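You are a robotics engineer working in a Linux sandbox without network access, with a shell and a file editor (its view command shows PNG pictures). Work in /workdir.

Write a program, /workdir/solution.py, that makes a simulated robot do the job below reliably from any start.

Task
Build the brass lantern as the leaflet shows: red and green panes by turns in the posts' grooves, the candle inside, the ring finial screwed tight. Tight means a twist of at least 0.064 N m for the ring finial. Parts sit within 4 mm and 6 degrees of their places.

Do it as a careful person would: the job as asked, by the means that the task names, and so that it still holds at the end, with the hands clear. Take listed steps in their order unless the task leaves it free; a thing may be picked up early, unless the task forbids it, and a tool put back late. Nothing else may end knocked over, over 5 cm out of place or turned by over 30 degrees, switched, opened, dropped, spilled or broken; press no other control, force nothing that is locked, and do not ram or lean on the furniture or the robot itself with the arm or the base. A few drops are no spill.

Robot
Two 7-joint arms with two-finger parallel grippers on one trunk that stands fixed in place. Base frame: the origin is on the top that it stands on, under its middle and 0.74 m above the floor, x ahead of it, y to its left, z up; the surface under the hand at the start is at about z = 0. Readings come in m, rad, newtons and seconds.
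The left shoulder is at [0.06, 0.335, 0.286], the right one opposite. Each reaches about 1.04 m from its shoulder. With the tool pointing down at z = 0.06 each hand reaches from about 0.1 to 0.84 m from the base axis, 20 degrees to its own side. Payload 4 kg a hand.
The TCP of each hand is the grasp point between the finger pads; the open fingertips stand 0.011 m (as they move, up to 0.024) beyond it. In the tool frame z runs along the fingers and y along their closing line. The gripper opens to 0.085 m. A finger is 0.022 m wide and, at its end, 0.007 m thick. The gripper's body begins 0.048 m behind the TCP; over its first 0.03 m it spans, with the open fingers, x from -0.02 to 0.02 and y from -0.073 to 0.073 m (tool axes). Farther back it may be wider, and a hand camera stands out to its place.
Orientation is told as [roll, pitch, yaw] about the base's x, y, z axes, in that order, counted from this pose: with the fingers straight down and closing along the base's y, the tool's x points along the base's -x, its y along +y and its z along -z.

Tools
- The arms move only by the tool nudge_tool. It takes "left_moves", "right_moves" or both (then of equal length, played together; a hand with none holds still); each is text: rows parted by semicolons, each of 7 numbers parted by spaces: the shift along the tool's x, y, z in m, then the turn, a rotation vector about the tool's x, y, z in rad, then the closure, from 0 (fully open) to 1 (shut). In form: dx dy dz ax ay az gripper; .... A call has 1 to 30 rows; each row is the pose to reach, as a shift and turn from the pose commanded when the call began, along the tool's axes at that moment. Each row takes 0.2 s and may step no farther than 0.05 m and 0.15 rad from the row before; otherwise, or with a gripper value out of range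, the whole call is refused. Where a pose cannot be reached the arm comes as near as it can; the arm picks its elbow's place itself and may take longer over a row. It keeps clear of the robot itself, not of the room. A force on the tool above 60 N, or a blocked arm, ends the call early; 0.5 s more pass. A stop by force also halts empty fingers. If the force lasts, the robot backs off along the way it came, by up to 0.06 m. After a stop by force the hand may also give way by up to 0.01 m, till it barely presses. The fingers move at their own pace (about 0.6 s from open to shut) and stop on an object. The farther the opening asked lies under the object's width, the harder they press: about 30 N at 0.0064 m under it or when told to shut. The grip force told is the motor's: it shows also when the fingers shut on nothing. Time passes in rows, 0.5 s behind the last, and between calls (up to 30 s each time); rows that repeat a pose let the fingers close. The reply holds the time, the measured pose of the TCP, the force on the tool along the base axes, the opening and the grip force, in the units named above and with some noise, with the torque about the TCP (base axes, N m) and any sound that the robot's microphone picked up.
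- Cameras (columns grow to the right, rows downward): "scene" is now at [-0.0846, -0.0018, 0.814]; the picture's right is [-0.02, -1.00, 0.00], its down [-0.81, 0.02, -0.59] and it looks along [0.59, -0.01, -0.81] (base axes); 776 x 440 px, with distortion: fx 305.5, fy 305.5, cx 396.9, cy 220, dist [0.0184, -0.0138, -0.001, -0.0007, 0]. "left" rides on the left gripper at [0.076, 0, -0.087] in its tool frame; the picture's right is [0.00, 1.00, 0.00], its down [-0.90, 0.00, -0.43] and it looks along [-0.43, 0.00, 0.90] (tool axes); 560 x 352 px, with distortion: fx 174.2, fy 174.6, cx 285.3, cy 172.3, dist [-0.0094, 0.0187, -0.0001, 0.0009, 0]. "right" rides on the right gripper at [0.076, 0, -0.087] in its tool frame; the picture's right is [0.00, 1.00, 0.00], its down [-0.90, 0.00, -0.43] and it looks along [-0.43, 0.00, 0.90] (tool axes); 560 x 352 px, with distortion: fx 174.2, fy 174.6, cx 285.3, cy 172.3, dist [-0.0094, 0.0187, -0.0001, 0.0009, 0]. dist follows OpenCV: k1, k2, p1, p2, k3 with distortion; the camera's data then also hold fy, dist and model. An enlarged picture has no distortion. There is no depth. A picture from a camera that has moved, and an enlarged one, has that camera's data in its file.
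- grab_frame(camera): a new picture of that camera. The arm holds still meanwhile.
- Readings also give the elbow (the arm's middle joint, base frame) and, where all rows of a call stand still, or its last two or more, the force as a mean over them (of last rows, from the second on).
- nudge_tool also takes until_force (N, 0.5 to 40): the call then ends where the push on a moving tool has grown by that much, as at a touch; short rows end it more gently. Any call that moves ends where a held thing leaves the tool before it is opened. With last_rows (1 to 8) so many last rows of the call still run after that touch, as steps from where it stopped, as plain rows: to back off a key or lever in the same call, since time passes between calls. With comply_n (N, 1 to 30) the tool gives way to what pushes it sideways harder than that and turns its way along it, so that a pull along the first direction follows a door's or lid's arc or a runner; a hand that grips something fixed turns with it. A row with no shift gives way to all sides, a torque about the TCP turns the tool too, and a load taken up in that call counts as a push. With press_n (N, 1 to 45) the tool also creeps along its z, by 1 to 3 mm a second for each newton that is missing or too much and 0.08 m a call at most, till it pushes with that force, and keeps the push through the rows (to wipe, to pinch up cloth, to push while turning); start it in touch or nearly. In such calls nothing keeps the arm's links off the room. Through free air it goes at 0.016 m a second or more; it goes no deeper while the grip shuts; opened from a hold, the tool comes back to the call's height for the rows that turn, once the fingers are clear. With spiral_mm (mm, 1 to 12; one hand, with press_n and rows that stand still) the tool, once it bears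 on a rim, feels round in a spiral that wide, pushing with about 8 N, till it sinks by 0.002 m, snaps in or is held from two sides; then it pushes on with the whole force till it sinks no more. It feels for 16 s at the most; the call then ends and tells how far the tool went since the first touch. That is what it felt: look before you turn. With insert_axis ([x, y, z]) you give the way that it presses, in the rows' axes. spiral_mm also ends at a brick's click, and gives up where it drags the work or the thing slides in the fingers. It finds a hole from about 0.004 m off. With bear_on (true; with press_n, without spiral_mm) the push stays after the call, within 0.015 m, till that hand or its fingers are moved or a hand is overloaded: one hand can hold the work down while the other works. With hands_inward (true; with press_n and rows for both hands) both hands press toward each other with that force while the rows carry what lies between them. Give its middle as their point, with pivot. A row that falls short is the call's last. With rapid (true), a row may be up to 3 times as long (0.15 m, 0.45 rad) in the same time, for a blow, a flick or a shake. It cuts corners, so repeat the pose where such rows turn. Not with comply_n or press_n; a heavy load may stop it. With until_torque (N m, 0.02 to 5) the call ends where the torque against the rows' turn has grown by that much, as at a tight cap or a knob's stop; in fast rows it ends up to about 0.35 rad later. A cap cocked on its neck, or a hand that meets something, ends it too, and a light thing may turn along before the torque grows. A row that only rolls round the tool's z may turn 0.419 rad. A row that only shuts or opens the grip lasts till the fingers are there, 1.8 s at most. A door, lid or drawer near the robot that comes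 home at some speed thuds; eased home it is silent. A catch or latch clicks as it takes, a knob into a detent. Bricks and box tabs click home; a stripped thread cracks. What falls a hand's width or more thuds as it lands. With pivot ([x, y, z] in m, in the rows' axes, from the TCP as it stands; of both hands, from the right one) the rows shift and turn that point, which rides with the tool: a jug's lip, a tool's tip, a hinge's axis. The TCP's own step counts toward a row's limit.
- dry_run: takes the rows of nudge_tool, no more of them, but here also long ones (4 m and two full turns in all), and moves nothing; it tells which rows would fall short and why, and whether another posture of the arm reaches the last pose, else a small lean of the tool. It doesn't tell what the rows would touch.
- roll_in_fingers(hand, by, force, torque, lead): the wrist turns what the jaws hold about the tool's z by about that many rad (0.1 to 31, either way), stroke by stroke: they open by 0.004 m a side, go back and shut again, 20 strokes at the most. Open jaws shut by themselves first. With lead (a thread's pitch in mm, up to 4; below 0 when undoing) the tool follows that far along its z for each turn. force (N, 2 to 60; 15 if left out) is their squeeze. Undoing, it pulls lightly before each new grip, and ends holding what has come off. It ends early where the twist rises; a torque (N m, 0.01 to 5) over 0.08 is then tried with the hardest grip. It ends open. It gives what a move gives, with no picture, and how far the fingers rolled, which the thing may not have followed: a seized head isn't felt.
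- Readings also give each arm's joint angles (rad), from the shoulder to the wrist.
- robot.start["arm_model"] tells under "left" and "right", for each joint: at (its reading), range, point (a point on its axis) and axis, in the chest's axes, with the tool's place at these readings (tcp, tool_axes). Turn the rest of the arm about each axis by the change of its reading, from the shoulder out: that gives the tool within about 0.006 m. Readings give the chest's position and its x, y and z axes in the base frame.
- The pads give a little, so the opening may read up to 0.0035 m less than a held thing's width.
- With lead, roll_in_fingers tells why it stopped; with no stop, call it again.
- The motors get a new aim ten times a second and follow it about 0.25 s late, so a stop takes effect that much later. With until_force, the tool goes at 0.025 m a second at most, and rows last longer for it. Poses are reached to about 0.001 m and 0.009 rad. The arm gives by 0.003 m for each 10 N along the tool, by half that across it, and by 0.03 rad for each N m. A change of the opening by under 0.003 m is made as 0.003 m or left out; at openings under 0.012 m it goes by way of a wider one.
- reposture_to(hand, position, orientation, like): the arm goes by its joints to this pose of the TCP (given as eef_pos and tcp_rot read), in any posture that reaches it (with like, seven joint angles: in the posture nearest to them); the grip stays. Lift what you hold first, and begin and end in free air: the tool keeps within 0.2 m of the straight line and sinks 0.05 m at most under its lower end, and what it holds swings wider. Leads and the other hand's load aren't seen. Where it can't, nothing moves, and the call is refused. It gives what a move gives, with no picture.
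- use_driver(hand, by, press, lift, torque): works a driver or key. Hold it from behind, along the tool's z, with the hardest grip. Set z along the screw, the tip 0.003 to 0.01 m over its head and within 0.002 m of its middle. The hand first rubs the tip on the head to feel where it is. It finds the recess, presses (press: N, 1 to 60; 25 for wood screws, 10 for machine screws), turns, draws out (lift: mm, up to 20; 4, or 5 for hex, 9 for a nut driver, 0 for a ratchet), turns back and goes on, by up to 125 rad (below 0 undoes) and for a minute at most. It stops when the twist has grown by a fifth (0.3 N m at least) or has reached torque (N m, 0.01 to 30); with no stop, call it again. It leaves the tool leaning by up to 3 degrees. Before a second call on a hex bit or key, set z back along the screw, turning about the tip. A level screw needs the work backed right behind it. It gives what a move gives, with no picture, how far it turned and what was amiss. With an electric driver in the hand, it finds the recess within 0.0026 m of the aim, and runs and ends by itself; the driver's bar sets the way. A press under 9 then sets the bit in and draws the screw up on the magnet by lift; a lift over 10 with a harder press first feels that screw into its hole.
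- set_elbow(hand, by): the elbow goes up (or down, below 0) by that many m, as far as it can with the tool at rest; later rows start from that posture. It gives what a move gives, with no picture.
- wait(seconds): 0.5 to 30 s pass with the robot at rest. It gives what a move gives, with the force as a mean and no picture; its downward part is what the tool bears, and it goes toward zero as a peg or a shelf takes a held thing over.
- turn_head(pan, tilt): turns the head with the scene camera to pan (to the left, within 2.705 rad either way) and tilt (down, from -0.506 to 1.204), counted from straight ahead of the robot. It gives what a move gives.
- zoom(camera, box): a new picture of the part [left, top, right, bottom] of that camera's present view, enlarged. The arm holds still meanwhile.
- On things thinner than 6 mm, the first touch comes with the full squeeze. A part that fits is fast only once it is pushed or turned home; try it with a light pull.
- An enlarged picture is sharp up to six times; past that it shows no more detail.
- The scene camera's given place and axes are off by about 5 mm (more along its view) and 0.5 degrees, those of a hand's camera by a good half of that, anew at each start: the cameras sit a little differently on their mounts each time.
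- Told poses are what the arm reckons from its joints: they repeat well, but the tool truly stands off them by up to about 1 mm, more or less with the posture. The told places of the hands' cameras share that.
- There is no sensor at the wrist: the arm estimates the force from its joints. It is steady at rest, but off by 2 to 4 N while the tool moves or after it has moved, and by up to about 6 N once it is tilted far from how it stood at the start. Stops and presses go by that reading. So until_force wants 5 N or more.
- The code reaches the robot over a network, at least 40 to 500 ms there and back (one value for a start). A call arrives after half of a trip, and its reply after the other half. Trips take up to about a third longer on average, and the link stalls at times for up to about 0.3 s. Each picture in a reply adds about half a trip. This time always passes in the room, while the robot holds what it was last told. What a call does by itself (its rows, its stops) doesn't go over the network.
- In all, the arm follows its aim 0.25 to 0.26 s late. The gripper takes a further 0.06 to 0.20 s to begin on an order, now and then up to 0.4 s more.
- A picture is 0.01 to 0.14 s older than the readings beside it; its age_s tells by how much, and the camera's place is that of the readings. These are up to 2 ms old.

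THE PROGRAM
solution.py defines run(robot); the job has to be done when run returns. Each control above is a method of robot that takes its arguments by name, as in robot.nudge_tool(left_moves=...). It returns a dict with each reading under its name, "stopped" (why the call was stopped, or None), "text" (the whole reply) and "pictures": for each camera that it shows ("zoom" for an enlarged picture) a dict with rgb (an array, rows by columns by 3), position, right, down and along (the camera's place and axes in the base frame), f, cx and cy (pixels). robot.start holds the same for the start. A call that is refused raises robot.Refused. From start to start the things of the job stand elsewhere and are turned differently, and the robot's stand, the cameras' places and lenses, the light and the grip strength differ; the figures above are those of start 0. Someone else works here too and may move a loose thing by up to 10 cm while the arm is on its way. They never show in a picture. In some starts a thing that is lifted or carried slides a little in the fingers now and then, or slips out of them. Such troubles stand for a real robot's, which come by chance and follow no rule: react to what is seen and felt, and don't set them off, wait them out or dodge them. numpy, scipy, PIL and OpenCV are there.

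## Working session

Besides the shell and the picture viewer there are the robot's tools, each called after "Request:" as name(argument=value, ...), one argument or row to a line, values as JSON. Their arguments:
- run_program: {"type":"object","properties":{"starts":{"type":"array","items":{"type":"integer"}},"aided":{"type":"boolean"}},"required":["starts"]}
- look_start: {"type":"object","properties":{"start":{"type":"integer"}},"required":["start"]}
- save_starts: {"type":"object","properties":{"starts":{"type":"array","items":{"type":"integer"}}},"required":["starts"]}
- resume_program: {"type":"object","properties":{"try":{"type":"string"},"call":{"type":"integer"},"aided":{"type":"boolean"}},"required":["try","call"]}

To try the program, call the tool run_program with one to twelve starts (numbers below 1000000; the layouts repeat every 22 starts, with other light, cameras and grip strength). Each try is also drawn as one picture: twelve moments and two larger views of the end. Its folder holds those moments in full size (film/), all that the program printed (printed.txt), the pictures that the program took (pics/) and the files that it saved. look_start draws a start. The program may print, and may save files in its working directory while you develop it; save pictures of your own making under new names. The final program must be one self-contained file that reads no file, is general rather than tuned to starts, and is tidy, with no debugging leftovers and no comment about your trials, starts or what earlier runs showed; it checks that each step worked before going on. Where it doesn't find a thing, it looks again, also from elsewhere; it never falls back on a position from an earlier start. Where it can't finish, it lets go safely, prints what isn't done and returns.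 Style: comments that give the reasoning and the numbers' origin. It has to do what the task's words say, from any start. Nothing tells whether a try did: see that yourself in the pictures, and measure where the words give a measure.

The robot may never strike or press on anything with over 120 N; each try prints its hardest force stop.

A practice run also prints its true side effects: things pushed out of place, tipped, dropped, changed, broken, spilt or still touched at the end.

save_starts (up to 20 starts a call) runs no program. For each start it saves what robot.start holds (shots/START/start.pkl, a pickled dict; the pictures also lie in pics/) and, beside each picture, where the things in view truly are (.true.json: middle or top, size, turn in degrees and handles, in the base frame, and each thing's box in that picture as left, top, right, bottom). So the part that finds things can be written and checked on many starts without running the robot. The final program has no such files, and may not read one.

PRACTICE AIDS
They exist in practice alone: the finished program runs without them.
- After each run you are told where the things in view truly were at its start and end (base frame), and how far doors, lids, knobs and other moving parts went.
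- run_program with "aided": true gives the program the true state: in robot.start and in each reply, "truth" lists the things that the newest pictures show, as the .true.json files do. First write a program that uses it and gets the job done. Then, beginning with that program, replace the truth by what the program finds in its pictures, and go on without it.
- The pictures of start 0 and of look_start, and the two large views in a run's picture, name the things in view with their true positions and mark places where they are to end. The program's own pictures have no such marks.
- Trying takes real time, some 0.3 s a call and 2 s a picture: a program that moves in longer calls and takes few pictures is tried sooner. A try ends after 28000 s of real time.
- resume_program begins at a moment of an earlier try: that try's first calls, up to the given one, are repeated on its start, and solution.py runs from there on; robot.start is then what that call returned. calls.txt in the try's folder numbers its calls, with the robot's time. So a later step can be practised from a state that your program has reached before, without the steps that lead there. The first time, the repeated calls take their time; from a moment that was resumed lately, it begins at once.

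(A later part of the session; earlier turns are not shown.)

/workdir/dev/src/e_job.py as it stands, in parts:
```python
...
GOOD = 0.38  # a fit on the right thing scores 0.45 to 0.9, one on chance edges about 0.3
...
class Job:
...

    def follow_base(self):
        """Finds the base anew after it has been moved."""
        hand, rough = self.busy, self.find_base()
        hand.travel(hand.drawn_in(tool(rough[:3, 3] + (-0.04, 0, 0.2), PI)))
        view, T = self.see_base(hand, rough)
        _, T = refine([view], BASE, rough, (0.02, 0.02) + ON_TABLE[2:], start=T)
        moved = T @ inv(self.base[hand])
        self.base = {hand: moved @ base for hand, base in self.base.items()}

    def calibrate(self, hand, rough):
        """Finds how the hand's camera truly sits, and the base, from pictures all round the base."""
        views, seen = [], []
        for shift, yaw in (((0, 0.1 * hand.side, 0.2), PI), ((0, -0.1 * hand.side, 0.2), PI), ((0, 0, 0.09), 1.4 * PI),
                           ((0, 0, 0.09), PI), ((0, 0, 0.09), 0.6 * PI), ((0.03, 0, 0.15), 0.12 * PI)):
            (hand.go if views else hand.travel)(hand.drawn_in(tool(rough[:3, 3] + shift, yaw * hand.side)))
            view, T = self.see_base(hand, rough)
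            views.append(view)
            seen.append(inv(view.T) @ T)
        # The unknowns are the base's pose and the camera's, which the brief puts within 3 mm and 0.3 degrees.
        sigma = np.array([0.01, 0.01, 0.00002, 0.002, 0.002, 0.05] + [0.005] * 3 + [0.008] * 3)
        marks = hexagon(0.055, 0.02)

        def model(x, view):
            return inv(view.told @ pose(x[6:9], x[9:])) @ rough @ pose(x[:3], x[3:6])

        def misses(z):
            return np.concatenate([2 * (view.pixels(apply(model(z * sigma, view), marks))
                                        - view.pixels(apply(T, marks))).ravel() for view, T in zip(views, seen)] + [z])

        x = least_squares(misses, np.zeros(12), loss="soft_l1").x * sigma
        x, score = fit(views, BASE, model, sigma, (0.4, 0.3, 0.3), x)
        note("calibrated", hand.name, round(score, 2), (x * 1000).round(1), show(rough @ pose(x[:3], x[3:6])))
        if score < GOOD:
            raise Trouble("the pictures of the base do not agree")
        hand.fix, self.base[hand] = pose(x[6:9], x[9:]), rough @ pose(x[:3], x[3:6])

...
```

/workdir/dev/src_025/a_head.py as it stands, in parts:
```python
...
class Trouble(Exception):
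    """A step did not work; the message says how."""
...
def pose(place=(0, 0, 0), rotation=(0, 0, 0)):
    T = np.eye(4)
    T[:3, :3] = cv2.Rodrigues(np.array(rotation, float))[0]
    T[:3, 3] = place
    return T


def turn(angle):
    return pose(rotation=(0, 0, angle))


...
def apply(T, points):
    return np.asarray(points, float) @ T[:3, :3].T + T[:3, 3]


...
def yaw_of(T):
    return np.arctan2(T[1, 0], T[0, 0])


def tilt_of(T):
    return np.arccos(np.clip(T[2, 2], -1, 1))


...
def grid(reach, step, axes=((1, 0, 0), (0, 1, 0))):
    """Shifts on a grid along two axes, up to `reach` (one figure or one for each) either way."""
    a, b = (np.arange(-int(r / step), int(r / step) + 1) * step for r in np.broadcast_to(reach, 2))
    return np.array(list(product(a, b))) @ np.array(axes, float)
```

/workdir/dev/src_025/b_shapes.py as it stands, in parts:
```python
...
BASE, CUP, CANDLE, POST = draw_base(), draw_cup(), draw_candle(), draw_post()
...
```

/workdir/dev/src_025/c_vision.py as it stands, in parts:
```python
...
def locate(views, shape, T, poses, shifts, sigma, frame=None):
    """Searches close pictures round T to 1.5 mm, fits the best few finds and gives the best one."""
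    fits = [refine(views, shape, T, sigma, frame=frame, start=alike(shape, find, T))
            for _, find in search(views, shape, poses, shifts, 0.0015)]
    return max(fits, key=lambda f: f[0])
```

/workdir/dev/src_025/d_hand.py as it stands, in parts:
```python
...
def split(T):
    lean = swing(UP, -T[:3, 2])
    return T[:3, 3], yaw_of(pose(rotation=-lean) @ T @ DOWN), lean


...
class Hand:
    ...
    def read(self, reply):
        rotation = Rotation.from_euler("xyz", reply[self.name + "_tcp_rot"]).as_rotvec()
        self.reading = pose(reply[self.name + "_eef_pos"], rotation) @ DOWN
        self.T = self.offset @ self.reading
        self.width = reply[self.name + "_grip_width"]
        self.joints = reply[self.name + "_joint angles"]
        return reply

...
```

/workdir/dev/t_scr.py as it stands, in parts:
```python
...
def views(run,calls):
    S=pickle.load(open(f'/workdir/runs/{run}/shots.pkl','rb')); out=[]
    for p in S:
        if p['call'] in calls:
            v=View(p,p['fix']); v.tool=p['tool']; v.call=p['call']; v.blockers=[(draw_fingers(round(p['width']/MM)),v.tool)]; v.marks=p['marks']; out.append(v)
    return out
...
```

```bash
cd /workdir; sed -n 441,860p dev/src/e_job.py; cat dev/src/z_dev.py
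```

```text
        giver.opening = part.girth + 0.012 + 0.008 * (part is POST_PART)
        above = T @ grasp @ lift(-0.03)
        giver.go(lift(max(giver.T[2, 3] - above[2, 3], 0.03)) @ above, above)
        # A pane is only 3 mm thick: the fingertips, which advance as they close, must end just above its lower face.
        if giver.feel(T @ grasp @ lift(0 if part is POST_PART else -0.0015)):
            giver.go(giver.T @ lift(0.0012 + finger_reach(giver.opening) - finger_reach(part.girth)))
        self.shut(giver, part, fallen, part.girth, 0.005)
        giver.travel(upright @ inv(T) @ giver.T)

        # A post rolls in the grip, so the taker first looks which way it faces.
        T = giver.T @ giver.load.held
        taker.travel(tool(apply(T, part.shape.top) + 0.05 * UP, -PI / 2 * giver.side), part.opening)
        view = taker.look(apply(T, part.shape.corners), 0.015)
        rolls = turned(T, T[:3, 3], np.outer(np.arange(0, part.shape.period, PI / 24), UP))
        _, T = locate([view], part.shape, T, rolls, grid(0.009, 0.0015), (0.01, 0.01, 0.002, 0.03, 0.03, 10))
        self.believe(view, part, T)
        grasp = self.choose_grasp(taker, piece, T)
        T = alike(part.shape, self.measure(taker, part, T, split(T @ grasp)[1], [view]), T)
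        self.take(taker, part, T, grasp)
        taker.load.source = self.home[part]
        giver.grip(part.girth + 0.02)
        giver.go(giver.T @ lift(-0.05), lift(0.03) @ giver.T @ lift(-0.2))
        self.use(taker)

    def over_seat(self, hand, piece, held, T=None):
        """The tool's pose that has the part wait over its seat, turned the way that is easiest from T."""
        # Pane, crown and roof would hide their seats, so they wait beside them.
        above = lift(piece.part.depth + HOVER) @ self.seat_for(hand, piece)
        above = above @ pose((0, -0.016 * (piece.part in PANE_PARTS), 0))
        aside = pose((-0.085 * (piece.part in (CROWN_PART, ROOF_PART)), 0, 0))
        ways = [above @ turn(angle) @ inv(held) @ aside
                for angle in np.arange(0, 2 * PI - 0.01, piece.shape.period or PI / 6)]
        start = hand.winding(hand.T if T is None else T)[1]
        return min(ways, key=lambda U: hand.strain(U) + 0.05 * abs(hand.winding(U)[1] - start))

    def choose_grasp(self, hand, piece, T):
        """The grasp with most room at the part and least strain both there and at the seat."""
        obstacles, grasps = self.obstacles(hand), piece.part.grasps
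        here = [self.cost(hand, T @ grasp, piece.part.opening, obstacles)
                + 0.02 * abs(hand.winding(T @ grasp)[1] - hand.winding(hand.T)[1]) for grasp in grasps]
        return grasps[min(np.argsort(here)[:4],
                          key=lambda k: here[k] + hand.strain(self.over_seat(hand, piece, inv(grasps[k]), T @ grasps[k])))]

    def assign(self, piece):
        """Chooses the hand and the loose piece for a place; gives both.

        The hand at work goes on while it has reach to spare. What has fallen or is in doubt comes last.
        """
        part = piece.part

        def demand(hand, score, T):
            over_part = tool(apply(T, part.shape.middle) * (1, 1, 0) + part.shape.top + 0.055 * UP, 0)
            over_seat = lift(part.depth + HOVER) @ self.base[hand] @ piece.seat @ part.grasps[0]
            fetch, put = (norm(hand.stretch(U)) for U in (over_part, over_seat))
            reach = 1 + fetch if lies(T) else max(fetch, put, 0.705) + 0.02 * fetch + 0.001 * (hand is not self.busy)
            return reach + 50 * max(CLEAR - score, 0)

        hand, k = min(product(self.hands, range(len(self.loose[part]))),
                      key=lambda c: demand(c[0], *self.loose[part][c[1]]))
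        return hand, self.loose[part].pop(k)[1]

    def pick(self, piece):
        """Ends with a piece for that place hanging upright from the busy hand."""
        part = piece.part
        if all(score < CLEAR for score, _ in self.loose[part]):
            self.look_for(part)
        hand, T = self.assign(piece)
        self.use(hand)
        if part.racked and lies(T):
            return self.hand_over(hand, piece, T)
        views = []
        if not part.racked:
            if lies(T):
                T = self.raise_up(hand, part, T)
            T, view = self.recognise(hand, part, T, split(T @ self.choose_grasp(hand, piece, T))[1])
            if lies(T):
                self.loose[part] = [(1, T)]
                raise Trouble(f"the {part.name} lies on its side")
            views = [view]
        T = self.measure(hand, part, T, split(T @ self.choose_grasp(hand, piece, T))[1], views)
        self.home[part] = T
        self.take(hand, part, T, self.choose_grasp(hand, piece, T))

    # ---- putting in

    @staticmethod
    def see_held(load, view):
        """Measures the load's pose in the fingers, where it may have slid or swung about the pads."""
        shape, T, pads = load.part.shape, view.tool @ load.held, view.tool @ lift(0.014)
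        fast = refine([view], shape, T, HELD_FAST, frame=pads)
        swung = turned(T, pads[:3, 3], np.outer(np.linspace(-0.15, 0.15, 13), pads[:3, 1]))
        slid = locate([view], shape, T, swung, grid((0.008, 0.012), 0.0015, pads[:3, [0, 2]].T), HELD_SLID, pads)
        for score, U in (fast, slid): D = inv(pads) @ U @ inv(T) @ pads; note("held", round(score, 2), (D[:3, 3] * 1000).round(1), np.degrees(rotation_of(D)).round(1))
        # The freer fit always gains a little by chance; it must gain more than that.
        score, T = slid if slid[0] > fast[0] + 0.06 else fast
        mark([view], shape, T)
        if score > GOOD:
            load.held = inv(view.tool) @ T

    def see(self, hand, view, piece=None, twist=0.03):
        """Measures a built piece, or else the base, anew; gives the fit's score, or None if it is hidden."""
        shape, T = (piece.shape, self.base[hand] @ piece.T) if piece else (BASE, self.base[hand])
        others, view.blockers = view.blockers, []
        in_full = len(view.edges(shape, inv(view.T) @ T)[0])
        view.blockers = others + self.lantern(hand, piece)[piece is None:]
        score = None
        if len(view.edges(shape, inv(view.T) @ T)[0]) > np.clip(0.4 * in_full, 40, 150):
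            poses = turned(T, T[:3, 3], grid((twist * bool(shape.period), 0), 0.029, (UP, UP)))
            score, U = locate([view], shape, T, poses, grid(0.0046, 0.0015), IN_SEAT if piece else ON_TABLE)
            mark([view], shape, U)
            note("see", shape.name, round(score, 2), "top", ((apply(U, shape.top) - apply(T, shape.top)) * 1000).round(1), np.degrees(rotation_of(inv(T) @ U)).round(1))
            if score > GOOD and piece:
                piece.T = inv(self.base[hand]) @ U
            elif score > GOOD:
                self.base[hand] = U
        view.blockers = others
        return score

    def seat_for(self, hand, piece):
        """The seat in the hand's reckoning, moved by as much as the tops of the pieces that form it."""
        shifts = [apply(bearer.T, bearer.shape.top) - apply(bearer.seat, bearer.shape.top) for bearer in piece.bearers]
        return self.base[hand] @ pose(np.mean(shifts or [np.zeros(3)], 0) * (1, 1, 0)) @ piece.seat

    def hover(self, hand, piece):
        """Brings the load close over its seat and looks at both; gives the view."""
        load, aim = hand.load, self.over_seat(hand, piece, hand.load.held)
        if norm((aim - hand.T)[:2, 3]) > 0.1:
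            hand.travel(aim)
        else:
            hand.go(lift(max(aim[2, 3] - hand.T[2, 3], 0)) @ hand.T, aim)
        marks = [apply(self.base[hand] @ bearer.T, bearer.shape.corners) for bearer in piece.bearers]
        marks = marks or [apply(self.base[hand], BASE.corners)]
        view = hand.look(np.vstack(marks + [apply(hand.T @ load.held, piece.shape.corners)]), 0.008)
        if piece.part not in PANE_PARTS:
            self.see_held(load, view)
        view.blockers.append((piece.shape, view.tool @ load.held))
        for bearer in piece.bearers:
            self.see(hand, view, bearer)
        if not piece.bearers and (self.see(hand, view) or 0) < GOOD:
            raise Mishap("the base is not where it was")
        view.blockers.pop()
        return view

    @staticmethod
    def feed_pane(hand, view, seat):
        """Gets a pane's foot into the two grooves; tells whether it is in.

        The grooves leave it only 0.8 mm either way along its width, but the posts lean aside at a
        touch. So it is tilted by 12 degrees, which makes one corner 10 mm lower than the other.
        That corner goes in 2 mm short of its post and then nudges the post away, which makes
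        room for the other corner.
        """
        load = hand.load

        def foot(along, height, tilt=0.0, across=0.0):
            """The tool's pose for the pane's foot at that place, counted from between the posts' tops."""
            return seat @ pose((along * side, across, load.part.depth + height), (0, tilt * side, 0)) @ inv(load.held)

        strains = {}
        for side in (1, -1):
            strains[side] = hand.strain(foot(0, 0.012, 0.21))
        side = min(strains, key=strains.get)
        # Seen edge on, a slide down in the fingers looks like one along them; a touch on a post tells which.
        if not hand.feel(foot(-0.012, HOVER - 0.002), foot(-0.012, -0.012), pace=0.002):
            return False
        sunk = seat[2, 3] + load.part.depth - (hand.T @ load.held)[2, 3]
        T, pads = lift(sunk) @ view.tool @ load.held, view.tool @ lift(0.014)
        score, U = locate([view], load.part.shape, T, [T], grid((0.012, 0), 0.001, pads[:3, [0, 2]].T), HELD_TOUCHED, pads)
        load.held = inv(view.tool) @ (U if score > GOOD else T)
        note("touched", round(sunk * 1000, 1), round(score, 2), (load.held[:3, 3] * 1000).round(1))
        mark([view], load.part.shape, U)
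        # Across, a groove's mouth leaves 1.6 mm either way, and the arm strays by about 0.8.
        for across in (0, 0.0008, -0.0008):
            hand.go(lift(max(foot(0, 0.012)[2, 3] - hand.T[2, 3], 0)) @ hand.T, foot(-0.002, 0.011, 0.21, across), pace=0.015)
            # The turns of this way make the force reading jump by over 7 N.
            if not hand.feel(foot(-0.002, 0.008, 0.21, across), foot(-0.002, -0.0005, 0.21, across),
                             foot(0.0035, -0.0005, 0.21, across), foot(0.0035, -0.007, 0, across), foot(0, -0.013), force=10):
                return True
            note("miss", across, ((inv(seat) @ hand.T @ load.held)[:3, 3] * 1000).round(1), np.degrees(tilt_of(hand.T @ load.held)).round(1))
        return False

    def insert(self, hand, piece):
        """Lowers the load into its seat by feel; after a miss it looks again, and then also feels round."""
        part, load = piece.part, hand.load
        # Halfway in, a part falls the rest of the way; the finial goes only as far as its thread.
        home = part.depth - 0.003 if part is FINIAL_PART else min(part.depth / 2, 0.008)
        for attempt in range(5):
            view = self.hover(hand, piece)
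            seat = alike(piece.shape, self.seat_for(hand, piece), view.tool @ load.held)
            if part in PANE_PARTS and not self.feed_pane(hand, view, seat):
                note("not fed", ((hand.T @ load.held - seat)[:3, 3] * 1000).round(1))
                continue
            goal = seat @ inv(load.held)
            if part in PANE_PARTS:
                hand.feel(lift(-0.008) @ goal)
            else:
                hand.go(lift(hand.T[2, 3] - goal[2, 3]) @ goal, lift(part.depth + 0.008) @ goal)
                hand.feel(lift(part.depth + 0.004) @ goal, lift(-0.008) @ goal)
                short = hand.T[2, 3] - goal[2, 3]
                if short > home and (attempt or short < part.depth - 0.001):
                    note("put first", part.name, ((hand.T - goal)[:3, 3] * 1000).round(1))
                    hand.feel_round()
                    hand.feel(lift(goal[2, 3] - 0.008 - hand.T[2, 3]) @ hand.T)
            note("put", part.name, ((hand.T - goal)[:3, 3] * 1000).round(1))
            if hand.T[2, 3] - goal[2, 3] < home:
                piece.T = inv(self.base[hand]) @ seat
                return
        raise Mishap(f"the {part.name} does not go into its seat")

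    def is_seated(self, hand, piece):
        """Looks at a piece from close above, if need be from two more sides; tells whether it is there."""
        T = self.base[hand] @ piece.T
        yaw = split(hand.T)[1]
        for extra in (0, 1, -1):
            over = hand.drawn_in(tool(apply(T, piece.shape.top) + 0.055 * UP, yaw + extra))
            if norm((over - hand.T)[:2, 3]) > 0.03:
                hand.travel(over)
            else:
                hand.go(lift(max(over[2, 3] - hand.T[2, 3], 0)) @ hand.T, over)
            # The grooves and the ledge alone look a little like a pane; a true one scores over 0.7.
            least = 0.6 if piece.part in PANE_PARTS else 0.45
            if (self.see(hand, hand.look(apply(T, piece.shape.corners)), piece) or 0) > least:
                return True
        return False

    def place(self, piece):
        """Fetches a part, seats it, lets go and checks it."""
        dump(self, piece.part)
        self.pick(piece)
        hand, self.dropped = self.busy, piece
        self.insert(hand, piece)
        if piece.part is FINIAL_PART:  # two of its six turns hold it fast
            hand.roll(2)
            piece.T = piece.T @ lift(4 * PITCH)
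        hand.grip(piece.part.opening)
        piece.done = self.is_seated(hand, piece)
        if not piece.done:
            raise Mishap(f"the {piece.part.name} is not in its seat")
        self.dropped = None
        for hand in self.hands:
            hand.skyline = max(hand.skyline, apply(piece.seat, piece.shape.top)[2])

    # ---- screwing tight

    def straddle_finial(self, hand):
        """Brings the open fingers to both sides of the finial, on the base's axis."""
        aim = tool(apply(self.base[hand] @ self.pieces[-1].seat, 0.039 * UP), hand.easiest_yaw(self.base[hand]))
        if norm((aim - hand.T)[:2, 3]) > 0.01:
            hand.travel(hand.drawn_in(lift(0.05) @ aim), FINIAL_PART.opening)
        hand.opening = FINIAL_PART.opening
        hand.go(lift(max(hand.T[2, 3] - aim[2, 3], 0)) @ aim)
        if hand.feel(aim, pace=0.005):
            raise Mishap("the fingers met something on their way to the finial")

    def see_top(self, hand):
        """Measures crown, roof and finial, which the screwing twists by up to 10 degrees."""
        view = hand.look(apply(self.base[hand] @ self.pieces[-3].seat, np.vstack([CROWN.corners, 0.145 * UP])), 0.003)
        for piece in self.pieces[-3:]:
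            if (self.see(hand, view, piece, 0.2) or 0) < GOOD:
                raise Mishap(f"the {piece.part.name} is not in its seat")
        note("top", " | ".join(show(piece.T) for piece in self.pieces[-3:]))
        return [inv(piece.seat) @ alike(piece.shape, piece.T, piece.seat) for piece in self.pieces[-3:]]

    def tighten(self):
        """Runs the finial down its thread, then proves the twist in a slow turn with the hardest grip."""
        hand, finial = self.busy, self.pieces[-1]
        for _ in range(6):
            self.straddle_finial(hand)
            if not hand.roll(2):
                continue
            self.straddle_finial(hand)
            self.shut(hand, FINIAL_PART, self.base[hand] @ finial.seat, FINIAL_PART.width)
            hand.load, finial.T = None, finial.seat
            # The posts give way by 8 degrees before they bear a twist.
            bears = hand.send([turn(angle) for angle in np.arange(1, 31) * 0.01], until_torque=TWIST)["stopped"]
            note("bears", bears)
            down = self.see_top(hand)[-1][2, 3] < 0.003
            hand.grip(FINIAL_PART.opening)
            if bears and down:
                self.tight = True
                return
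            if bears:  # it has jammed on the way, so it is backed off
                hand.roll(-1)
        raise Mishap("the finial does not get tight")

    def straighten(self):
        """Turns and shifts the twisted top back by the finial, which takes far less than would undo it."""
        hand = self.busy
        for attempt in range(5):
            top = self.see_top(hand)[:2]
            # The share of the 6 degrees and 4 mm allowed; the pictures tell it to about a quarter.
            off = max(max(abs(yaw_of(D)) / np.radians(6), norm(D[:2, 3]) / 0.004) for D in top)
            self.straight = off < 1
            if off < 0.45 + 0.07 * attempt or attempt == 4:
                return
            self.straddle_finial(hand)
            hand.grip(0)
            crown, roof, _ = self.see_top(hand)
            # The roof has 2 degrees of play in the crown, and has to drag the crown along.
            angle = np.clip(yaw_of(roof) + np.clip(yaw_of(crown), -0.035, 0.035), -0.22, 0.05)
            hand.go(pose(-self.base[hand][:3, :3] @ roof[:3, 3] * (1, 1, 0)) @ hand.T @ turn(angle), pace=0.001)
            self.see_top(hand)
            hand.grip(FINIAL_PART.opening)

    # ---- the whole job

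    def let_go(self):
        """Puts back whatever the hands hold, and draws them back from what they were at."""
        for hand in sorted(self.hands, key=lambda hand: bool(hand.load)):
            if hand.load:
                self.use(hand)
                part, source, self.dropped = hand.load.part, hand.load.source, None
                self.set_down(hand, source, 0.035 if part.racked else 0.012)
                self.lost_at[part] = source[1, 3]
            elif hand is self.busy or abs(hand.T[1, 3]) < 0.35:
                if hand.opening < hand.width - 0.002:
                    hand.grip(min(hand.width + 0.015, OPEN))
                hand.go(hand.drawn_in(hand.T @ lift(-0.04)) if hand.T[2, 3] > 0.25 else hand.T @ lift(-0.04))
                if hand is not self.busy:
                    self.park(hand)

    def inspect(self):
        """After a mishap: is the base where it was, is all still in its seat, has the part fallen into its own?"""
        hand = self.busy
        pieces = [piece for piece in self.pieces if piece.done or piece is self.dropped]
        if hand.skyline > 0.14:
            pieces = [piece for piece in pieces if piece.seat[2, 3] > 0.1]  # the crown hides and holds the rest
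        hand.travel(hand.drawn_in(tool(self.base[hand][:3, 3] + (-0.06, 0, hand.skyline + 0.1), PI)), OPEN)
        view = hand.look(apply(self.base[hand], np.vstack([BASE.corners, BASE.corners + hand.skyline * UP])))
        base_seen = (self.see(hand, view) or 0) > GOOD
        sure = [piece for piece in pieces if piece.done and (self.see(hand, view, piece) or 0) > 0.55]
        if not base_seen and not sure and hand.skyline < 0.14:
            self.follow_base()
        for piece in pieces:
            if piece not in sure:
                piece.done = self.is_seated(hand, piece)
        self.dropped = None

    def persist(self, step, *arguments):
        """Runs a step until it works, ten times at most; after trouble it first lets go and looks over the work."""
        for attempt in range(10):
            try:
                if attempt:
                    self.let_go()
                if self.shaken and len(self.base) == 2:
                    self.inspect()
                self.shaken = False
                return step(*arguments)
            except (Trouble, self.robot.Refused) as trouble:
                print(f"Trouble: {trouble}.")
                note("TROUBLE", trouble)
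                self.shaken |= isinstance(trouble, Mishap)
                if self.dropped:
                    self.lost_at[self.dropped.part] = self.busy.T[1, 3]
        raise Trouble("the same step failed ten times")

    def turn_hands(self):
        """Turns the hands so that their cameras look back over the table, which they then can see all of."""
        for hand in self.hands:
            hand.go(lift(max(0.36 - hand.T[2, 3], 0)) @ hand.T)
            hand.read(self.robot.reposture_to(hand=hand.name, position=[0.5, 0.38 * hand.side, 0.36],
                                              orientation=[0, 0, PI], like=[0, 0.4, 0, 1.3, 0, 1.4, 0]))

    def take_stock(self, hand, y, parts):
        """Calibrates a hand's camera on the base, and finds the parts on that hand's side."""
        self.use(hand)
        self.calibrate(hand, self.find_base())
        self.find_parts(0.55, y, parts)

    def secure_finial(self):
        """The finial lies on its side and could roll off the table, so it is stood up before all else."""
        if not self.loose[FINIAL_PART]:
            self.look_for(FINIAL_PART)
        _, T = self.loose[FINIAL_PART].pop()
        self.loose[FINIAL_PART] = [(1, self.raise_up(self.use(self.right), FINIAL_PART, T))]

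    def undone(self):
        return [piece for piece in self.pieces if not piece.done]

    def place_next(self):
        for piece in self.undone()[:1]:
            self.place(piece)

    def finish(self):
        if not self.undone() and not self.tight:
            self.tighten()
        if not self.undone():
            self.straighten()

    def leave(self):
        self.let_go()
        self.park(self.busy)

    def build(self):
        self.persist(self.turn_hands)
        self.persist(self.take_stock, self.left, 0.26, [CROWN_PART, *PANE_PARTS])
        self.persist(self.take_stock, self.right, -0.33, [POST_PART, ROOF_PART, CANDLE_PART, CUP_PART, FINIAL_PART])
        self.holders = [T for _, T in self.loose[POST_PART]]
        # The far sockets come first, while the left hand still has posts within its reach.
        self.pieces[2:8] = sorted(self.pieces[2:8], key=lambda post: -norm(self.right.stretch(self.base[self.right] @ post.seat)))
        self.persist(self.secure_finial)
        self.carry_on()

    def carry_on(self):
        # Looking over the work after a mishap may show that an earlier piece has to be done again.
        for _ in range(2 * len(self.pieces)):
            self.persist(self.place_next if self.undone() else self.finish)
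            if self.tight and not self.undone():
                return


def run(robot):
    job = Job(robot)
    with suppress(Trouble):
        job.build()
    with suppress(Trouble):
        job.persist(job.leave)
    left = [f"the {piece.part.name} is not in its place" for piece in job.undone()]
    left += ["the finial is not tight"] * (not job.tight) + ["the top is not straight"] * (job.tight and not job.straight)
    print("Not done: " + "; ".join(left) + "." if left else "The lantern is built, and its finial is tight.")


# ---- dev hooks
import pickle, time, traceback
np.set_printoptions(precision=4, suppress=True, linewidth=200)
LOG = open("log.txt", "w"); SHOTS = []; CALLS = [0, 0.0]; JOB = []
def note(*a): print("[%d %.0f]" % tuple(CALLS), *a, file=LOG, flush=True)
def show(T): return "%s y%.1f t%.1f" % ((T[:3, 3] * 1000).round(1), np.degrees(yaw_of(T)), np.degrees(tilt_of(T)))
def mark(views, shape, T):
    for v in views: v.marks.append((shape.name, T, v.pixels(v.edges(shape, inv(v.T) @ T)[1])))
ALL = [BASE_PART, CUP_PART, CANDLE_PART, POST_PART, *PANE_PARTS, CROWN_PART, ROOF_PART, FINIAL_PART]; STATES = {}
def dump(j, what):
    L = lambda T: np.round(T, 6).tolist()
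    STATES[CALLS[0]] = dict(busy=j.busy.name, base={h.name: L(T) for h, T in j.base.items()}, hands={h.name: (L(h.fix), h.opening, h.skyline) for h in j.hands},
        pieces=[(L(p.seat), L(p.T), p.done) for p in j.pieces], loose={p.name: L([T for _, T in Ts]) for p, Ts in j.loose.items()}, holders=L(j.holders),
        home={p.name: L(T) for p, T in j.home.items()}, lost={p.name: float(y) for p, y in j.lost_at.items()})
    note("STATE", getattr(what, "name", what)); pickle.dump(STATES, open("states.pkl", "wb"))
def restore(robot, s):
    j = Job(robot); A = np.array; P = {p.name: p for p in ALL}; j.busy = getattr(j, s["busy"])
    j.base = {getattr(j, n): A(T) for n, T in s["base"].items()}; j.holders = list(A(s["holders"]))
    for n, (fix, o, l) in s["hands"].items(): h = getattr(j, n); h.fix, h.opening, h.skyline = A(fix), o, l
    for h in j.hands:
        r, t = h.pairs[0]; c = (t - r)[:3, 3] - t[:3, :3] @ (0.0001, -0.0311, -0.1121); c[2] = 0
        h.pairs.append((turn(PI) @ r, pose(c) @ turn(PI) @ pose(-c) @ t)); h.relate(h.lens)
    old = list(j.pieces)
    for k, (seat, T, done) in enumerate(s["pieces"]):
        p = j.pieces[k] = min(old, key=lambda p: norm(p.seat - A(seat))); p.T, p.done = A(T), done
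    j.loose = {P[n]: [(0.7, T) for T in A(Ts)] for n, Ts in s["loose"].items()}
    j.home = {P[n]: A(T) for n, T in s["home"].items()}; j.lost_at = {P[n]: y for n, y in s["lost"].items()}
    return j
_look = Hand.look
def look(self, *a, **k):
    v = _look(self, *a, **k); v.marks = []
    SHOTS.append(dict(rgb=v.rgb, f=v.f, cx=v.centre[0], cy=v.centre[1], position=v.told[:3, 3], right=v.told[:3, 0], down=v.told[:3, 1],
                      along=v.told[:3, 2], fix=self.fix, tool=v.tool, width=self.width, hand=self.name, marks=v.marks, call=CALLS[0]))
    return v
Hand.look = look
class Spy:
    def __init__(s, robot): s.robot = robot; s.start = robot.start; s.Refused = robot.Refused
    def __getattr__(s, name):
        def call(**k):
            r = getattr(s.robot, name)(**k); CALLS[0] += 1; CALLS[1] = r.get("clock", CALLS[1])
            h = "left" if "left_moves" in k or k.get("hand") == "left" else "right"
            odd = [x for x in r if x.split("_")[0] not in ("left", "right") and "joints allow" not in x and "stopped" not in x and x not in ("stopped", "text", "clock", "pictures", "truth", "chest position", "chest axes", "head pan, tilt")]
            if name not in ("zoom", "grab_frame", "dry_run"):
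                note("   .", name[:5], h[0], np.array(r[h + "_eef_pos"]), "F", r[h + "_ft_force"], "M", r[h + "_ft_torque"], "w", r[h + "_grip_width"], "q7", r[h + "_joint angles"][6],
                     (r["stopped"] or "")[:90], {x: r[x] for x in odd} or "")
            if name in ("roll_in_fingers", "dry_run") or "spiral_mm" in k or "press_n" in k: note("   T", [l for l in r["text"].split("\n") if l.split("_")[0] not in ("left", "right") and not l.startswith(("chest", "head", "clock"))])
            return r
        return call
_run = run
def run(robot):
    t = time.time()
    try: _run(Spy(robot))
    except Exception: note(traceback.format_exc()); print(traceback.format_exc()[-90:])
    pickle.dump(SHOTS, open("shots.pkl", "wb")); note("end real", round(time.time() - t), "cpu", round(time.process_time()))
```

```bash
cd /workdir; cat dev/t_scr.py | head -40; ls runs | tail -8; grep -v '   \.\|   T' runs/025_start56/log.txt | cut -c1-200 | head -50
```

```text
exec(open('/workdir/dev/lib.py').read())
exec(open('/workdir/dev/src/d_hand.py').read())
exec(open('/workdir/dev/src/e_job.py').read())
def views(run,calls):
    S=pickle.load(open(f'/workdir/runs/{run}/shots.pkl','rb')); out=[]
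    for p in S:
        if p['call'] in calls:
            v=View(p,p['fix']); v.tool=p['tool']; v.call=p['call']; v.blockers=[(draw_fingers(round(p['width']/MM)),v.tool)]; v.marks=p['marks']; out.append(v)
    return out
if __name__=='__main__':
  ims=[]
  for run,st,calls in (('018_start3',324,(322,326,328,330,332)),('018_start6',350,(348,352,354,356,358))):
    base=np.array(pickle.load(open(f'/workdir/runs/{run}/states.pkl','rb'))[st]['base']['right'])
    for v in views(run,calls):
        r=[];it=[]
        for shape,z in ((CROWN,.12),(ROOF,.134),(draw_finial(True),.211)):
            T=base@lift(z); fin=shape.name=='finial'
            poses=turned(T,T[:3,3],np.outer(np.arange(0,PI,.1) if fin else np.arange(-.4,.41,.03),UP))
            if fin: poses=[lift(h)@U for U in poses for h in (-.003,0,.003)]
            s,U=locate([v],shape,T,poses,grid(0.005,0.0015),(0.003,0.003,0.004 if fin else 0.0005,0.01,0.01,5))
            D=inv(base)@U; r.append('%s %.2f %s'%(shape.name,s,show(D))); it.append((shape,U))
        print(v.call,' | '.join(r)); ims.append(overlay(v,it,2)[150:600,330:780])
  save(ims,5,k=0.6)
021_start3
022_start3
023_start3
024_start6
025_start47
025_start48
025_start56
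025_start57
[10 22] survey base [(0.76, '[478.  15.   0.] y44.0 t0.0')]
[12 30] cal 0.7 [482.1  15.7   2.5] y42.8 t0.1
[14 32] cal 0.71 [481.7  15.8   2.4] y42.7 t0.2
[16 35] cal 0.65 [479.7  14.1   3.2] y42.8 t0.1
[18 38] cal 0.71 [482.2  15.9   2.7] y42.8 t0.2
[20 41] cal 0.66 [484.5  14.2   2.6] y42.8 t0.2
[22 45] cal 0.72 [482.8  10.8   2.6] y42.8 t0.2
[22 45] calibrated left 0.67 [  1.7  -4.    0.   -0.1  -0.2 -22.6   2.8  -1.    2.4   0.6  -1.3   1.1] [482.   13.3   0. ] y42.7 t0.0
[26 52] survey crown [(0.85, '[466. 404.   4.] y28.0 t0.0')]
[26 52] survey red pane [(0.79, '[526. 191.   8.] y90.0 t0.0'), (0.71, '[559. 191.   8.] y90.0 t0.0')]
[26 52] survey green pane [(0.69, '[421. 188.   8.] y90.0 t0.0'), (0.59, '[490. 188.   8.] y90.0 t0.0'), (0.51, '[457. 188.   8.] y90.0 t0.0')]
[31 62] survey base [(0.7, '[481.  15.   0.] y40.0 t0.0')]
[33 68] cal 0.69 [486.1  15.6   9.5] y42.6 t0.2
[35 71] cal 0.68 [485.7  15.8  10.6] y42.6 t0.3
[37 75] cal 0.36 [485.5  13.1   1.4] y42.5 t0.9
[37 75] TROUBLE the base is not where it was seen
[42 82] survey base [(0.69, '[481.  15.   0.] y44.0 t0.0')]
[44 88] cal 0.69 [486.2  15.8   9.3] y42.6 t0.2
[46 91] cal 0.33 [482.2  14.5   2.9] y42.5 t0.6
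[46 91] TROUBLE the base is not where it was seen
[51 96] survey base [(0.69, '[481.  15.   0.] y44.0 t0.0')]
[53 101] cal 0.7 [486.2  16.1   9.5] y42.6 t0.2
[55 104] cal 0.67 [485.7  15.7  10.6] y42.6 t0.3
[57 108] cal 0.36 [485.2  13.1   1.4] y42.5 t1.0
[57 108] TROUBLE the base is not where it was seen
[62 116] survey base [(0.69, '[481.  15.   0.] y40.0 t0.0')]
[64 122] cal 0.69 [486.5  15.9   9.2] y42.6 t0.2
[66 125] cal 0.67 [485.9  15.7  10.8] y42.6 t0.3
[68 128] cal 0.36 [485.2  12.9   1.1] y42.5 t1.0
[68 128] TROUBLE the base is not where it was seen
[73 135] survey base [(0.69, '[481.  15.   0.] y44.0 t0.0')]
[75 140] cal 0.69 [485.7  15.6   8.7] y42.5 t0.2
[77 142] cal 0.69 [485.5  16.7  10.7] y42.6 t0.3
[79 146] cal 0.36 [485.6  13.1   1.6] y42.6 t0.8
[79 146] TROUBLE the base is not where it was seen
[84 154] survey base [(0.69, '[478.  15.   0.] y44.0 t0.0')]
[86 160] cal 0.7 [486.1  15.8   9.4] y42.6 t0.1
[88 162] cal 0.59 [485.6  15.9  10.3] y42.6 t0.1
[90 166] cal 0.37 [485.5  13.1   1.5] y42.5 t0.9
[90 166] TROUBLE the base is not where it was seen
[95 174] survey base [(0.71, '[481.  15.   0.] y40.0 t0.0')]
[97 180] cal 0.69 [486.3  15.7   9.5] y42.6 t0.1
[99 182] cal 0.68 [485.9  15.1  10.6] y42.6 t0.4
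[101 186] cal 0.36 [485.4  13.3   1.5] y42.5 t1.1
[101 186] TROUBLE the base is not where it was seen
[106 193] survey base [(0.69, '[481.  15.   0.] y44.0 t0.0')]
[108 199] cal 0.7 [486.   15.5   9.1] y42.5 t0.2
[110 202] cal 0.67 [485.9  16.   10.9] y42.6 t0.3
[112 205] cal 0.36 [485.2  13.2   1.4] y42.6 t1.0
[112 205] TROUBLE the base is not where it was seen
```

```bash
cd /workdir; grep -h 'calibrated' runs/*/log.txt | cut -c1-170 | sort -u | tail -70
```

```text
[22 42] calibrated left 0.66 [-1.8  0.   0.  -0.1 -0.2 34.  -0.1  0.2  1.1 -3.   3.2 -6.6] [452.2  -3.    0. ] y2.0 t0.0
[22 42] calibrated left 0.68 [ -1.8   3.1   0.   -0.   -0.2 -36.4  -0.3   0.7   5.4   0.9  -2.6   2.1] [491.2 -95.9   0. ] y-2.1 t0.0
[22 44] calibrated left 0.66 [ 6.4 -1.3 -0.  -0.  -0.3  5.4  0.4 -1.9 -5.   1.5 -0.4  4.8] [574.5  72.   -0. ] y12.3 t0.0
[22 44] calibrated left 0.67 [  4.6  -1.6  -0.    0.2  -0.2 -19.2  -2.2  -3.   -1.6   3.4   2.9   0.9] [545.9 -47.3  -0. ] y26.9 t0.0
[22 45] calibrated left 0.59 [ -1.    3.4  -0.   -0.1  -0.1 -38.6  -3.4   0.1  -3.    0.1  -2.6   0.5] [452.7   0.3  -0. ] y1.8 t0.0
[22 45] calibrated left 0.62 [ 0.6 -2.9 -0.  -1.9 -5.2 37.9  2.7 -0.6 -5.6  3.   4.5 -5.5] [515.9   6.7  -0. ] y30.2 t0.3
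[22 45] calibrated left 0.67 [  1.7  -4.    0.   -0.1  -0.2 -22.6   2.8  -1.    2.4   0.6  -1.3   1.1] [482.   13.3   0. ] y42.7 t0.0
[22 47] calibrated left 0.58 [  1.6   4.   -0.   -0.1  -0.2 -23.   -3.6   2.4  -3.1   0.9  -5.    0.5] [564.6  13.3  -0. ] y26.7 t0.0
[22 52] calibrated left 0.67 [-0.6  0.6  0.  -0.2 -0.1 19.7 -0.6 -0.9  0.3 -4.3  3.5 -2.3] [501.2  59.9   0. ] y49.1 t0.0
[23 42] calibrated right 0.64 [ 0.9  0.5 -0.  -0.2 -0.1 32.7 -1.   2.9 -2.4  4.1 -2.   2.5] [478.4   1.   -0. ] y37.9 t0.0
[23 43] calibrated right 0.63 [ 4.4 -2.9  0.   0.1 -0.1 30.6  0.2 -3.7 -0.9  2.8  2.3 -0. ] [452.4   0.1   0. ] y1.8 t0.0
[23 44] calibrated right 0.61 [ -0.   -2.    0.   -0.   -0.4 -20.3   1.1  -0.5   0.3   1.5   1.5   0.9] [425.1  -1.7   0. ] y30.8 t0.0
[23 44] calibrated right 0.64 [  1.1   0.2  -0.   -0.1  -0.2 -34.7  -0.9   2.5  -2.2   3.1  -2.5  -0.6] [478.7   0.9  -0. ] y38.0 t0.0
[23 45] calibrated right 0.6 [ 2.9 -1.5 -0.   0.  -0.2  2.2  0.3 -1.3 -1.6  3.3  0.6  3.2] [577.1  71.1  -0. ] y12.1 t0.0
[23 45] calibrated right 0.62 [ -0.   -1.9   0.   -0.1  -0.4 -21.4   1.   -0.5   0.4   1.    1.3   1.6] [425.   -1.7   0. ] y30.8 t0.0
[23 46] calibrated right 0.6 [-0.2  0.5  0.  -0.2 -0.3 31.6 -0.7 -0.1  2.6 -3.3  3.6  0. ] [489.5 -95.9   0. ] y57.8 t0.0
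[23 47] calibrated right 0.65 [ 4.3 -3.1  0.  -0.  -0.1 32.6 -0.2 -3.2 -1.   4.1  3.9 -1.4] [452.3  -0.1   0. ] y1.9 t0.0
[23 47] calibrated right 0.66 [ 1.8  2.1  0.   0.2 -0.4 24.9 -2.8 -3.2  7.4 -3.3  2.2  1.5] [523.6 -27.3   0. ] y29.4 t0.0
[23 49] calibrated right 0.59 [  8.8   0.3   0.    0.1  -0.2 -19.3  -2.2  -1.5   3.5   9.3  -2.2  -1.4] [542.7 -46.6   0. ] y26.9 t0.0
[23 49] calibrated right 0.63 [ 1.9  2.   0.  -0.1 -0.4 26.9 -3.1 -3.1  7.3 -2.   3.8  0.6] [523.7 -27.4   0. ] y29.5 t0.0
[39 73] calibrated right 0.64 [ 0.3  2.8 -0.  -0.1 -0.2  0.6 -1.2 -2.9 -1.3  6.2  9.2 -1.9] [452.3  -0.2  -0. ] y2.0 t0.0
[39 75] calibrated right 0.54 [ 2.4 -1.4 -0.  -0.1 -0.1  2.3 -0.9 -0.4 -1.9  7.6  7.5  0.3] [577.2  71.2   0. ] y12.4 t0.0
[39 75] calibrated right 0.61 [-1.7 -0.   0.   0.2 -0.3 -0.9 -0.7 -0.2  2.7 -3.7  3.8 -0.7] [489.5 -95.8  -0. ] y-2.1 t0.0
[39 78] calibrated right 0.58 [-2.6  1.9  0.   0.  -0.3  1.3 -2.3 -1.4  3.7 10.3 -1.4 -2.9] [542.6 -46.7  -0. ] y27.0 t0.0
[39 80] calibrated right 0.66 [-2.8  2.2  0.   0.7  2.2 -1.9 -0.1 -0.5  6.8  3.8 -6.  -3.6] [512.4   7.2  -0. ] y30.1 t0.2
[41 101] calibrated left 0.67 [ 2.4 -1.8 -0.   0.2 -0.2 -1.4 -2.4 -2.9 -1.8  3.   3.4  2.4] [545.6 -47.2   0. ] y26.8 t0.0
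[41 91] calibrated left 0.6 [-2.3  1.4 -0.  -0.1 -0.   0.1  0.8 -2.  -5.5  1.3 -1.6  7.6] [574.6  72.   -0. ] y12.1 t0.0
[41 96] calibrated left 0.64 [-0.4 -3.   0.   0.2 -0.  -1.4  1.3  0.4  0.6 -1.4 -3.4 -5.4] [452.   -3.2   0. ] y1.8 t0.0
[41 96] calibrated left 0.68 [ 1.  -1.6  0.   0.  -0.1 -1.6  0.3  0.4  5.3 -0.5 -5.9  4.2] [491.4 -95.9   0. ] y57.7 t0.0
[43 87] calibrated right 0.63 [ 2.9 -2.   0.  -0.  -0.1 31.9  3.6 -2.1 -0.7  1.4 -2.9 -3.2] [450.9  -2.    0. ] y1.8 t0.0
[43 88] calibrated right 0.66 [  2.1   0.5   0.   -0.1  -0.2 -23.5  -1.6   0.1   1.2   3.1   0.5   2.6] [566.6  10.5   0. ] y26.7 t0.0
[43 94] calibrated right 0.63 [-2.  -0.2  0.  -0.1 -0.2 20.4  1.7 -0.4  6.8 -3.9 -4.  -1.4] [503.9  61.4   0. ] y49.2 t0.0
```

```bash
cd /workdir; cat dev/lib.py | head -30; python3 - <<'E'
import re
p='/workdir/dev/src/e_job.py'; s=open(p).read()
old=s[s.index('    @staticmethod\n    def see_base(hand, rough):'):s.index('    def follow_base(self):')]
new='''    @staticmethod
    def see_base(hand, rough):
        """A close picture of the base; gives it and the base's pose as that picture has it.

        The base may be 15 mm and 2 degrees off, and the camera 15 mm along its view, which is
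        three times the error that is to be expected of it.
        """
        view = hand.look(apply(rough, BASE.corners), 0.015)
        poses = [pose(nearer * view.T[:3, 2]) @ rough @ turn(angle)
                 for nearer, angle in product(np.linspace(-0.015, 0.015, 11), np.linspace(-0.04, 0.04, 5))]
        score, T = locate([view], BASE, rough, poses, grid(0.015, 0.0015), (0.015, 0.015, 0.015, 0.01, 0.01, 0.05))
        note("cal", round(score, 2), show(T))
        if score < GOOD:
            raise Trouble("the base is not where it was seen")
        return view, T

'''
s=s.replace(old,new)
s=s.replace('''        # The unknowns are the base's pose and the camera's, which the brief puts within 3 mm and 0.3 degrees.
        sigma = np.array([0.01, 0.01, 0.00002, 0.002, 0.002, 0.05] + [0.005] * 3 + [0.008] * 3)''','''        # The unknowns are the base's pose and the camera's, which sits about 3 mm (more along its view)
        # and 0.3 degrees off its told place; the bounds are twice that.
        sigma = np.array([0.01, 0.01, 0.00002, 0.002, 0.002, 0.05, 0.006, 0.006, 0.01, 0.01, 0.01, 0.01])''')
open(p,'w').write(s)
E
cat > dev/t_cal.py <<'E'
exec(open('/workdir/dev/t_scr.py').read().split("if __name__")[0])
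import time
def note(*a): print(*a)
def show(T): return "%s y%.1f t%.1f" % ((T[:3, 3] * 1000).round(1), np.degrees(yaw_of(T)), np.degrees(tilt_of(T)))
class H:
    def __init__(s,v): s.v=v
    def look(s,*a): return s.v
rough=pose((.481,.015,0))@turn(np.radians(44))
for v in views('025_start56',(33,35,37,44,46,90)):
    t=time.process_time()
    try: Job.see_base(H(v),rough)
    except Trouble as e: print(e)
    print(round(time.process_time()-t,1))
rng=np.random.default_rng(0)
rough=pose((.478,.015,0))@turn(np.radians(44))
for d in (-0.017,-0.013,0.011):
  for v in views('025_start56',(12,14,16,18,20,22)):
    v.T=v.told@pose((rng.normal()*.003,rng.normal()*.003,-d))
    try: Job.see_base(H(v),rough)
    except Trouble as e: print(e)
E
python3 dev/t_cal.py
```

```text
import pickle,time,sys,glob,os
for _f in ('a_head','b_shapes','c_vision'): exec(compile(open(f'/workdir/dev/src/{_f}.py').read(),_f,'exec'))
np.set_printoptions(precision=4,suppress=True,linewidth=200)
def overlay(view,items,k=1,im=None):
    im=cv2.resize(view.rgb,None,fx=k,fy=k,interpolation=cv2.INTER_CUBIC)
    for shape,T in items:
        idx,P,n=view.edges(shape,inv(view.T)@T)
        for p in (view.pixels(P)+0.5)*k-0.5: cv2.circle(im,tuple(np.round(p*16).astype(int)),8,(0,60,255),-1,cv2.LINE_AA,4)
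    return im
def save(ims,cols=1,f='/workdir/view/a.png',k=1):
    ims=[cv2.resize(i,None,fx=k,fy=k,interpolation=cv2.INTER_AREA) for i in ims]
    h=max(i.shape[0] for i in ims); w=max(i.shape[1] for i in ims)
    ims=[cv2.copyMakeBorder(i,0,h-i.shape[0],0,w-i.shape[1],0) for i in ims]
    while len(ims)%cols: ims.append(np.zeros_like(ims[0]))
    cv2.imwrite(f,np.vstack([np.hstack(ims[i:i+cols]) for i in range(0,len(ims),cols)])[...,::-1])
def ray(v,u,w): return unit(v.T[:3,:3]@np.r_[(np.array([u,w])-v.centre)/v.f,1])
def onz(v,u,w,z):
    d=ray(v,u,w); return v.T[:3,3]+d*(z-v.T[2,3])/d[2]
def tri(obs):
    A=np.zeros((3,3)); b=np.zeros(3)
    for c,u,v in obs:
        d=ray(c,u,v); M=np.eye(3)-np.outer(d,d); A+=M; b+=M@c.T[:3,3]
    return np.linalg.solve(A,b)
def show(T): return '%s yaw %.1f tilt %.1f'%((T[:3,3]*1000).round(1),np.degrees(yaw_of(T)),np.degrees(tilt_of(T)))
cal 0.69 [486.1  15.6   9.5] y42.6 t0.2
0.9
cal 0.69 [485.7  15.8  10.6] y42.6 t0.4
0.7
cal 0.66 [485.5  13.4  10. ] y42.5 t0.2
0.7
cal 0.7 [486.2  15.8   9.3] y42.6 t0.2
0.7
cal 0.68 [485.5  15.5  10.9] y42.6 t0.3
0.7
cal 0.66 [485.5  13.4  10.1] y42.5 t0.3
0.7
cal 0.7 [475.2  15.3 -13. ] y42.8 t0.1
cal 0.71 [474.1  13.8 -12.8] y42.7 t0.2
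cal 0.65 [475.5   6.7 -11.7] y42.8 t0.1
cal 0.71 [472.4  12.  -11.5] y42.8 t0.2
cal 0.66 [485.2  18.5 -14.4] y42.8 t0.2
cal 0.72 [490.4  11.8 -12.6] y42.8 t0.2
cal 0.7 [477.2  22.7  -9.5] y42.8 t0.1
cal 0.72 [478.1  19.5 -10.2] y42.7 t0.2
cal 0.65 [476.6  10.1  -9. ] y42.8 t0.1
cal 0.71 [473.8  14.7  -7.7] y42.8 t0.2
cal 0.66 [481.9  23.2  -7.4] y42.8 t0.2
cal 0.72 [489.6  11.3  -8.6] y42.8 t0.2
cal 0.7 [486.6  13.   12.6] y42.8 t0.1
cal 0.71 [489.   18.   11.1] y42.7 t0.2
cal 0.65 [479.7  18.5  13.4] y42.8 t0.1
cal 0.71 [487.5  19.   12.4] y42.8 t0.2
cal 0.66 [486.   11.2  13.2] y42.8 t0.2
cal 0.72 [479.1  10.   13. ] y42.8 t0.2
```

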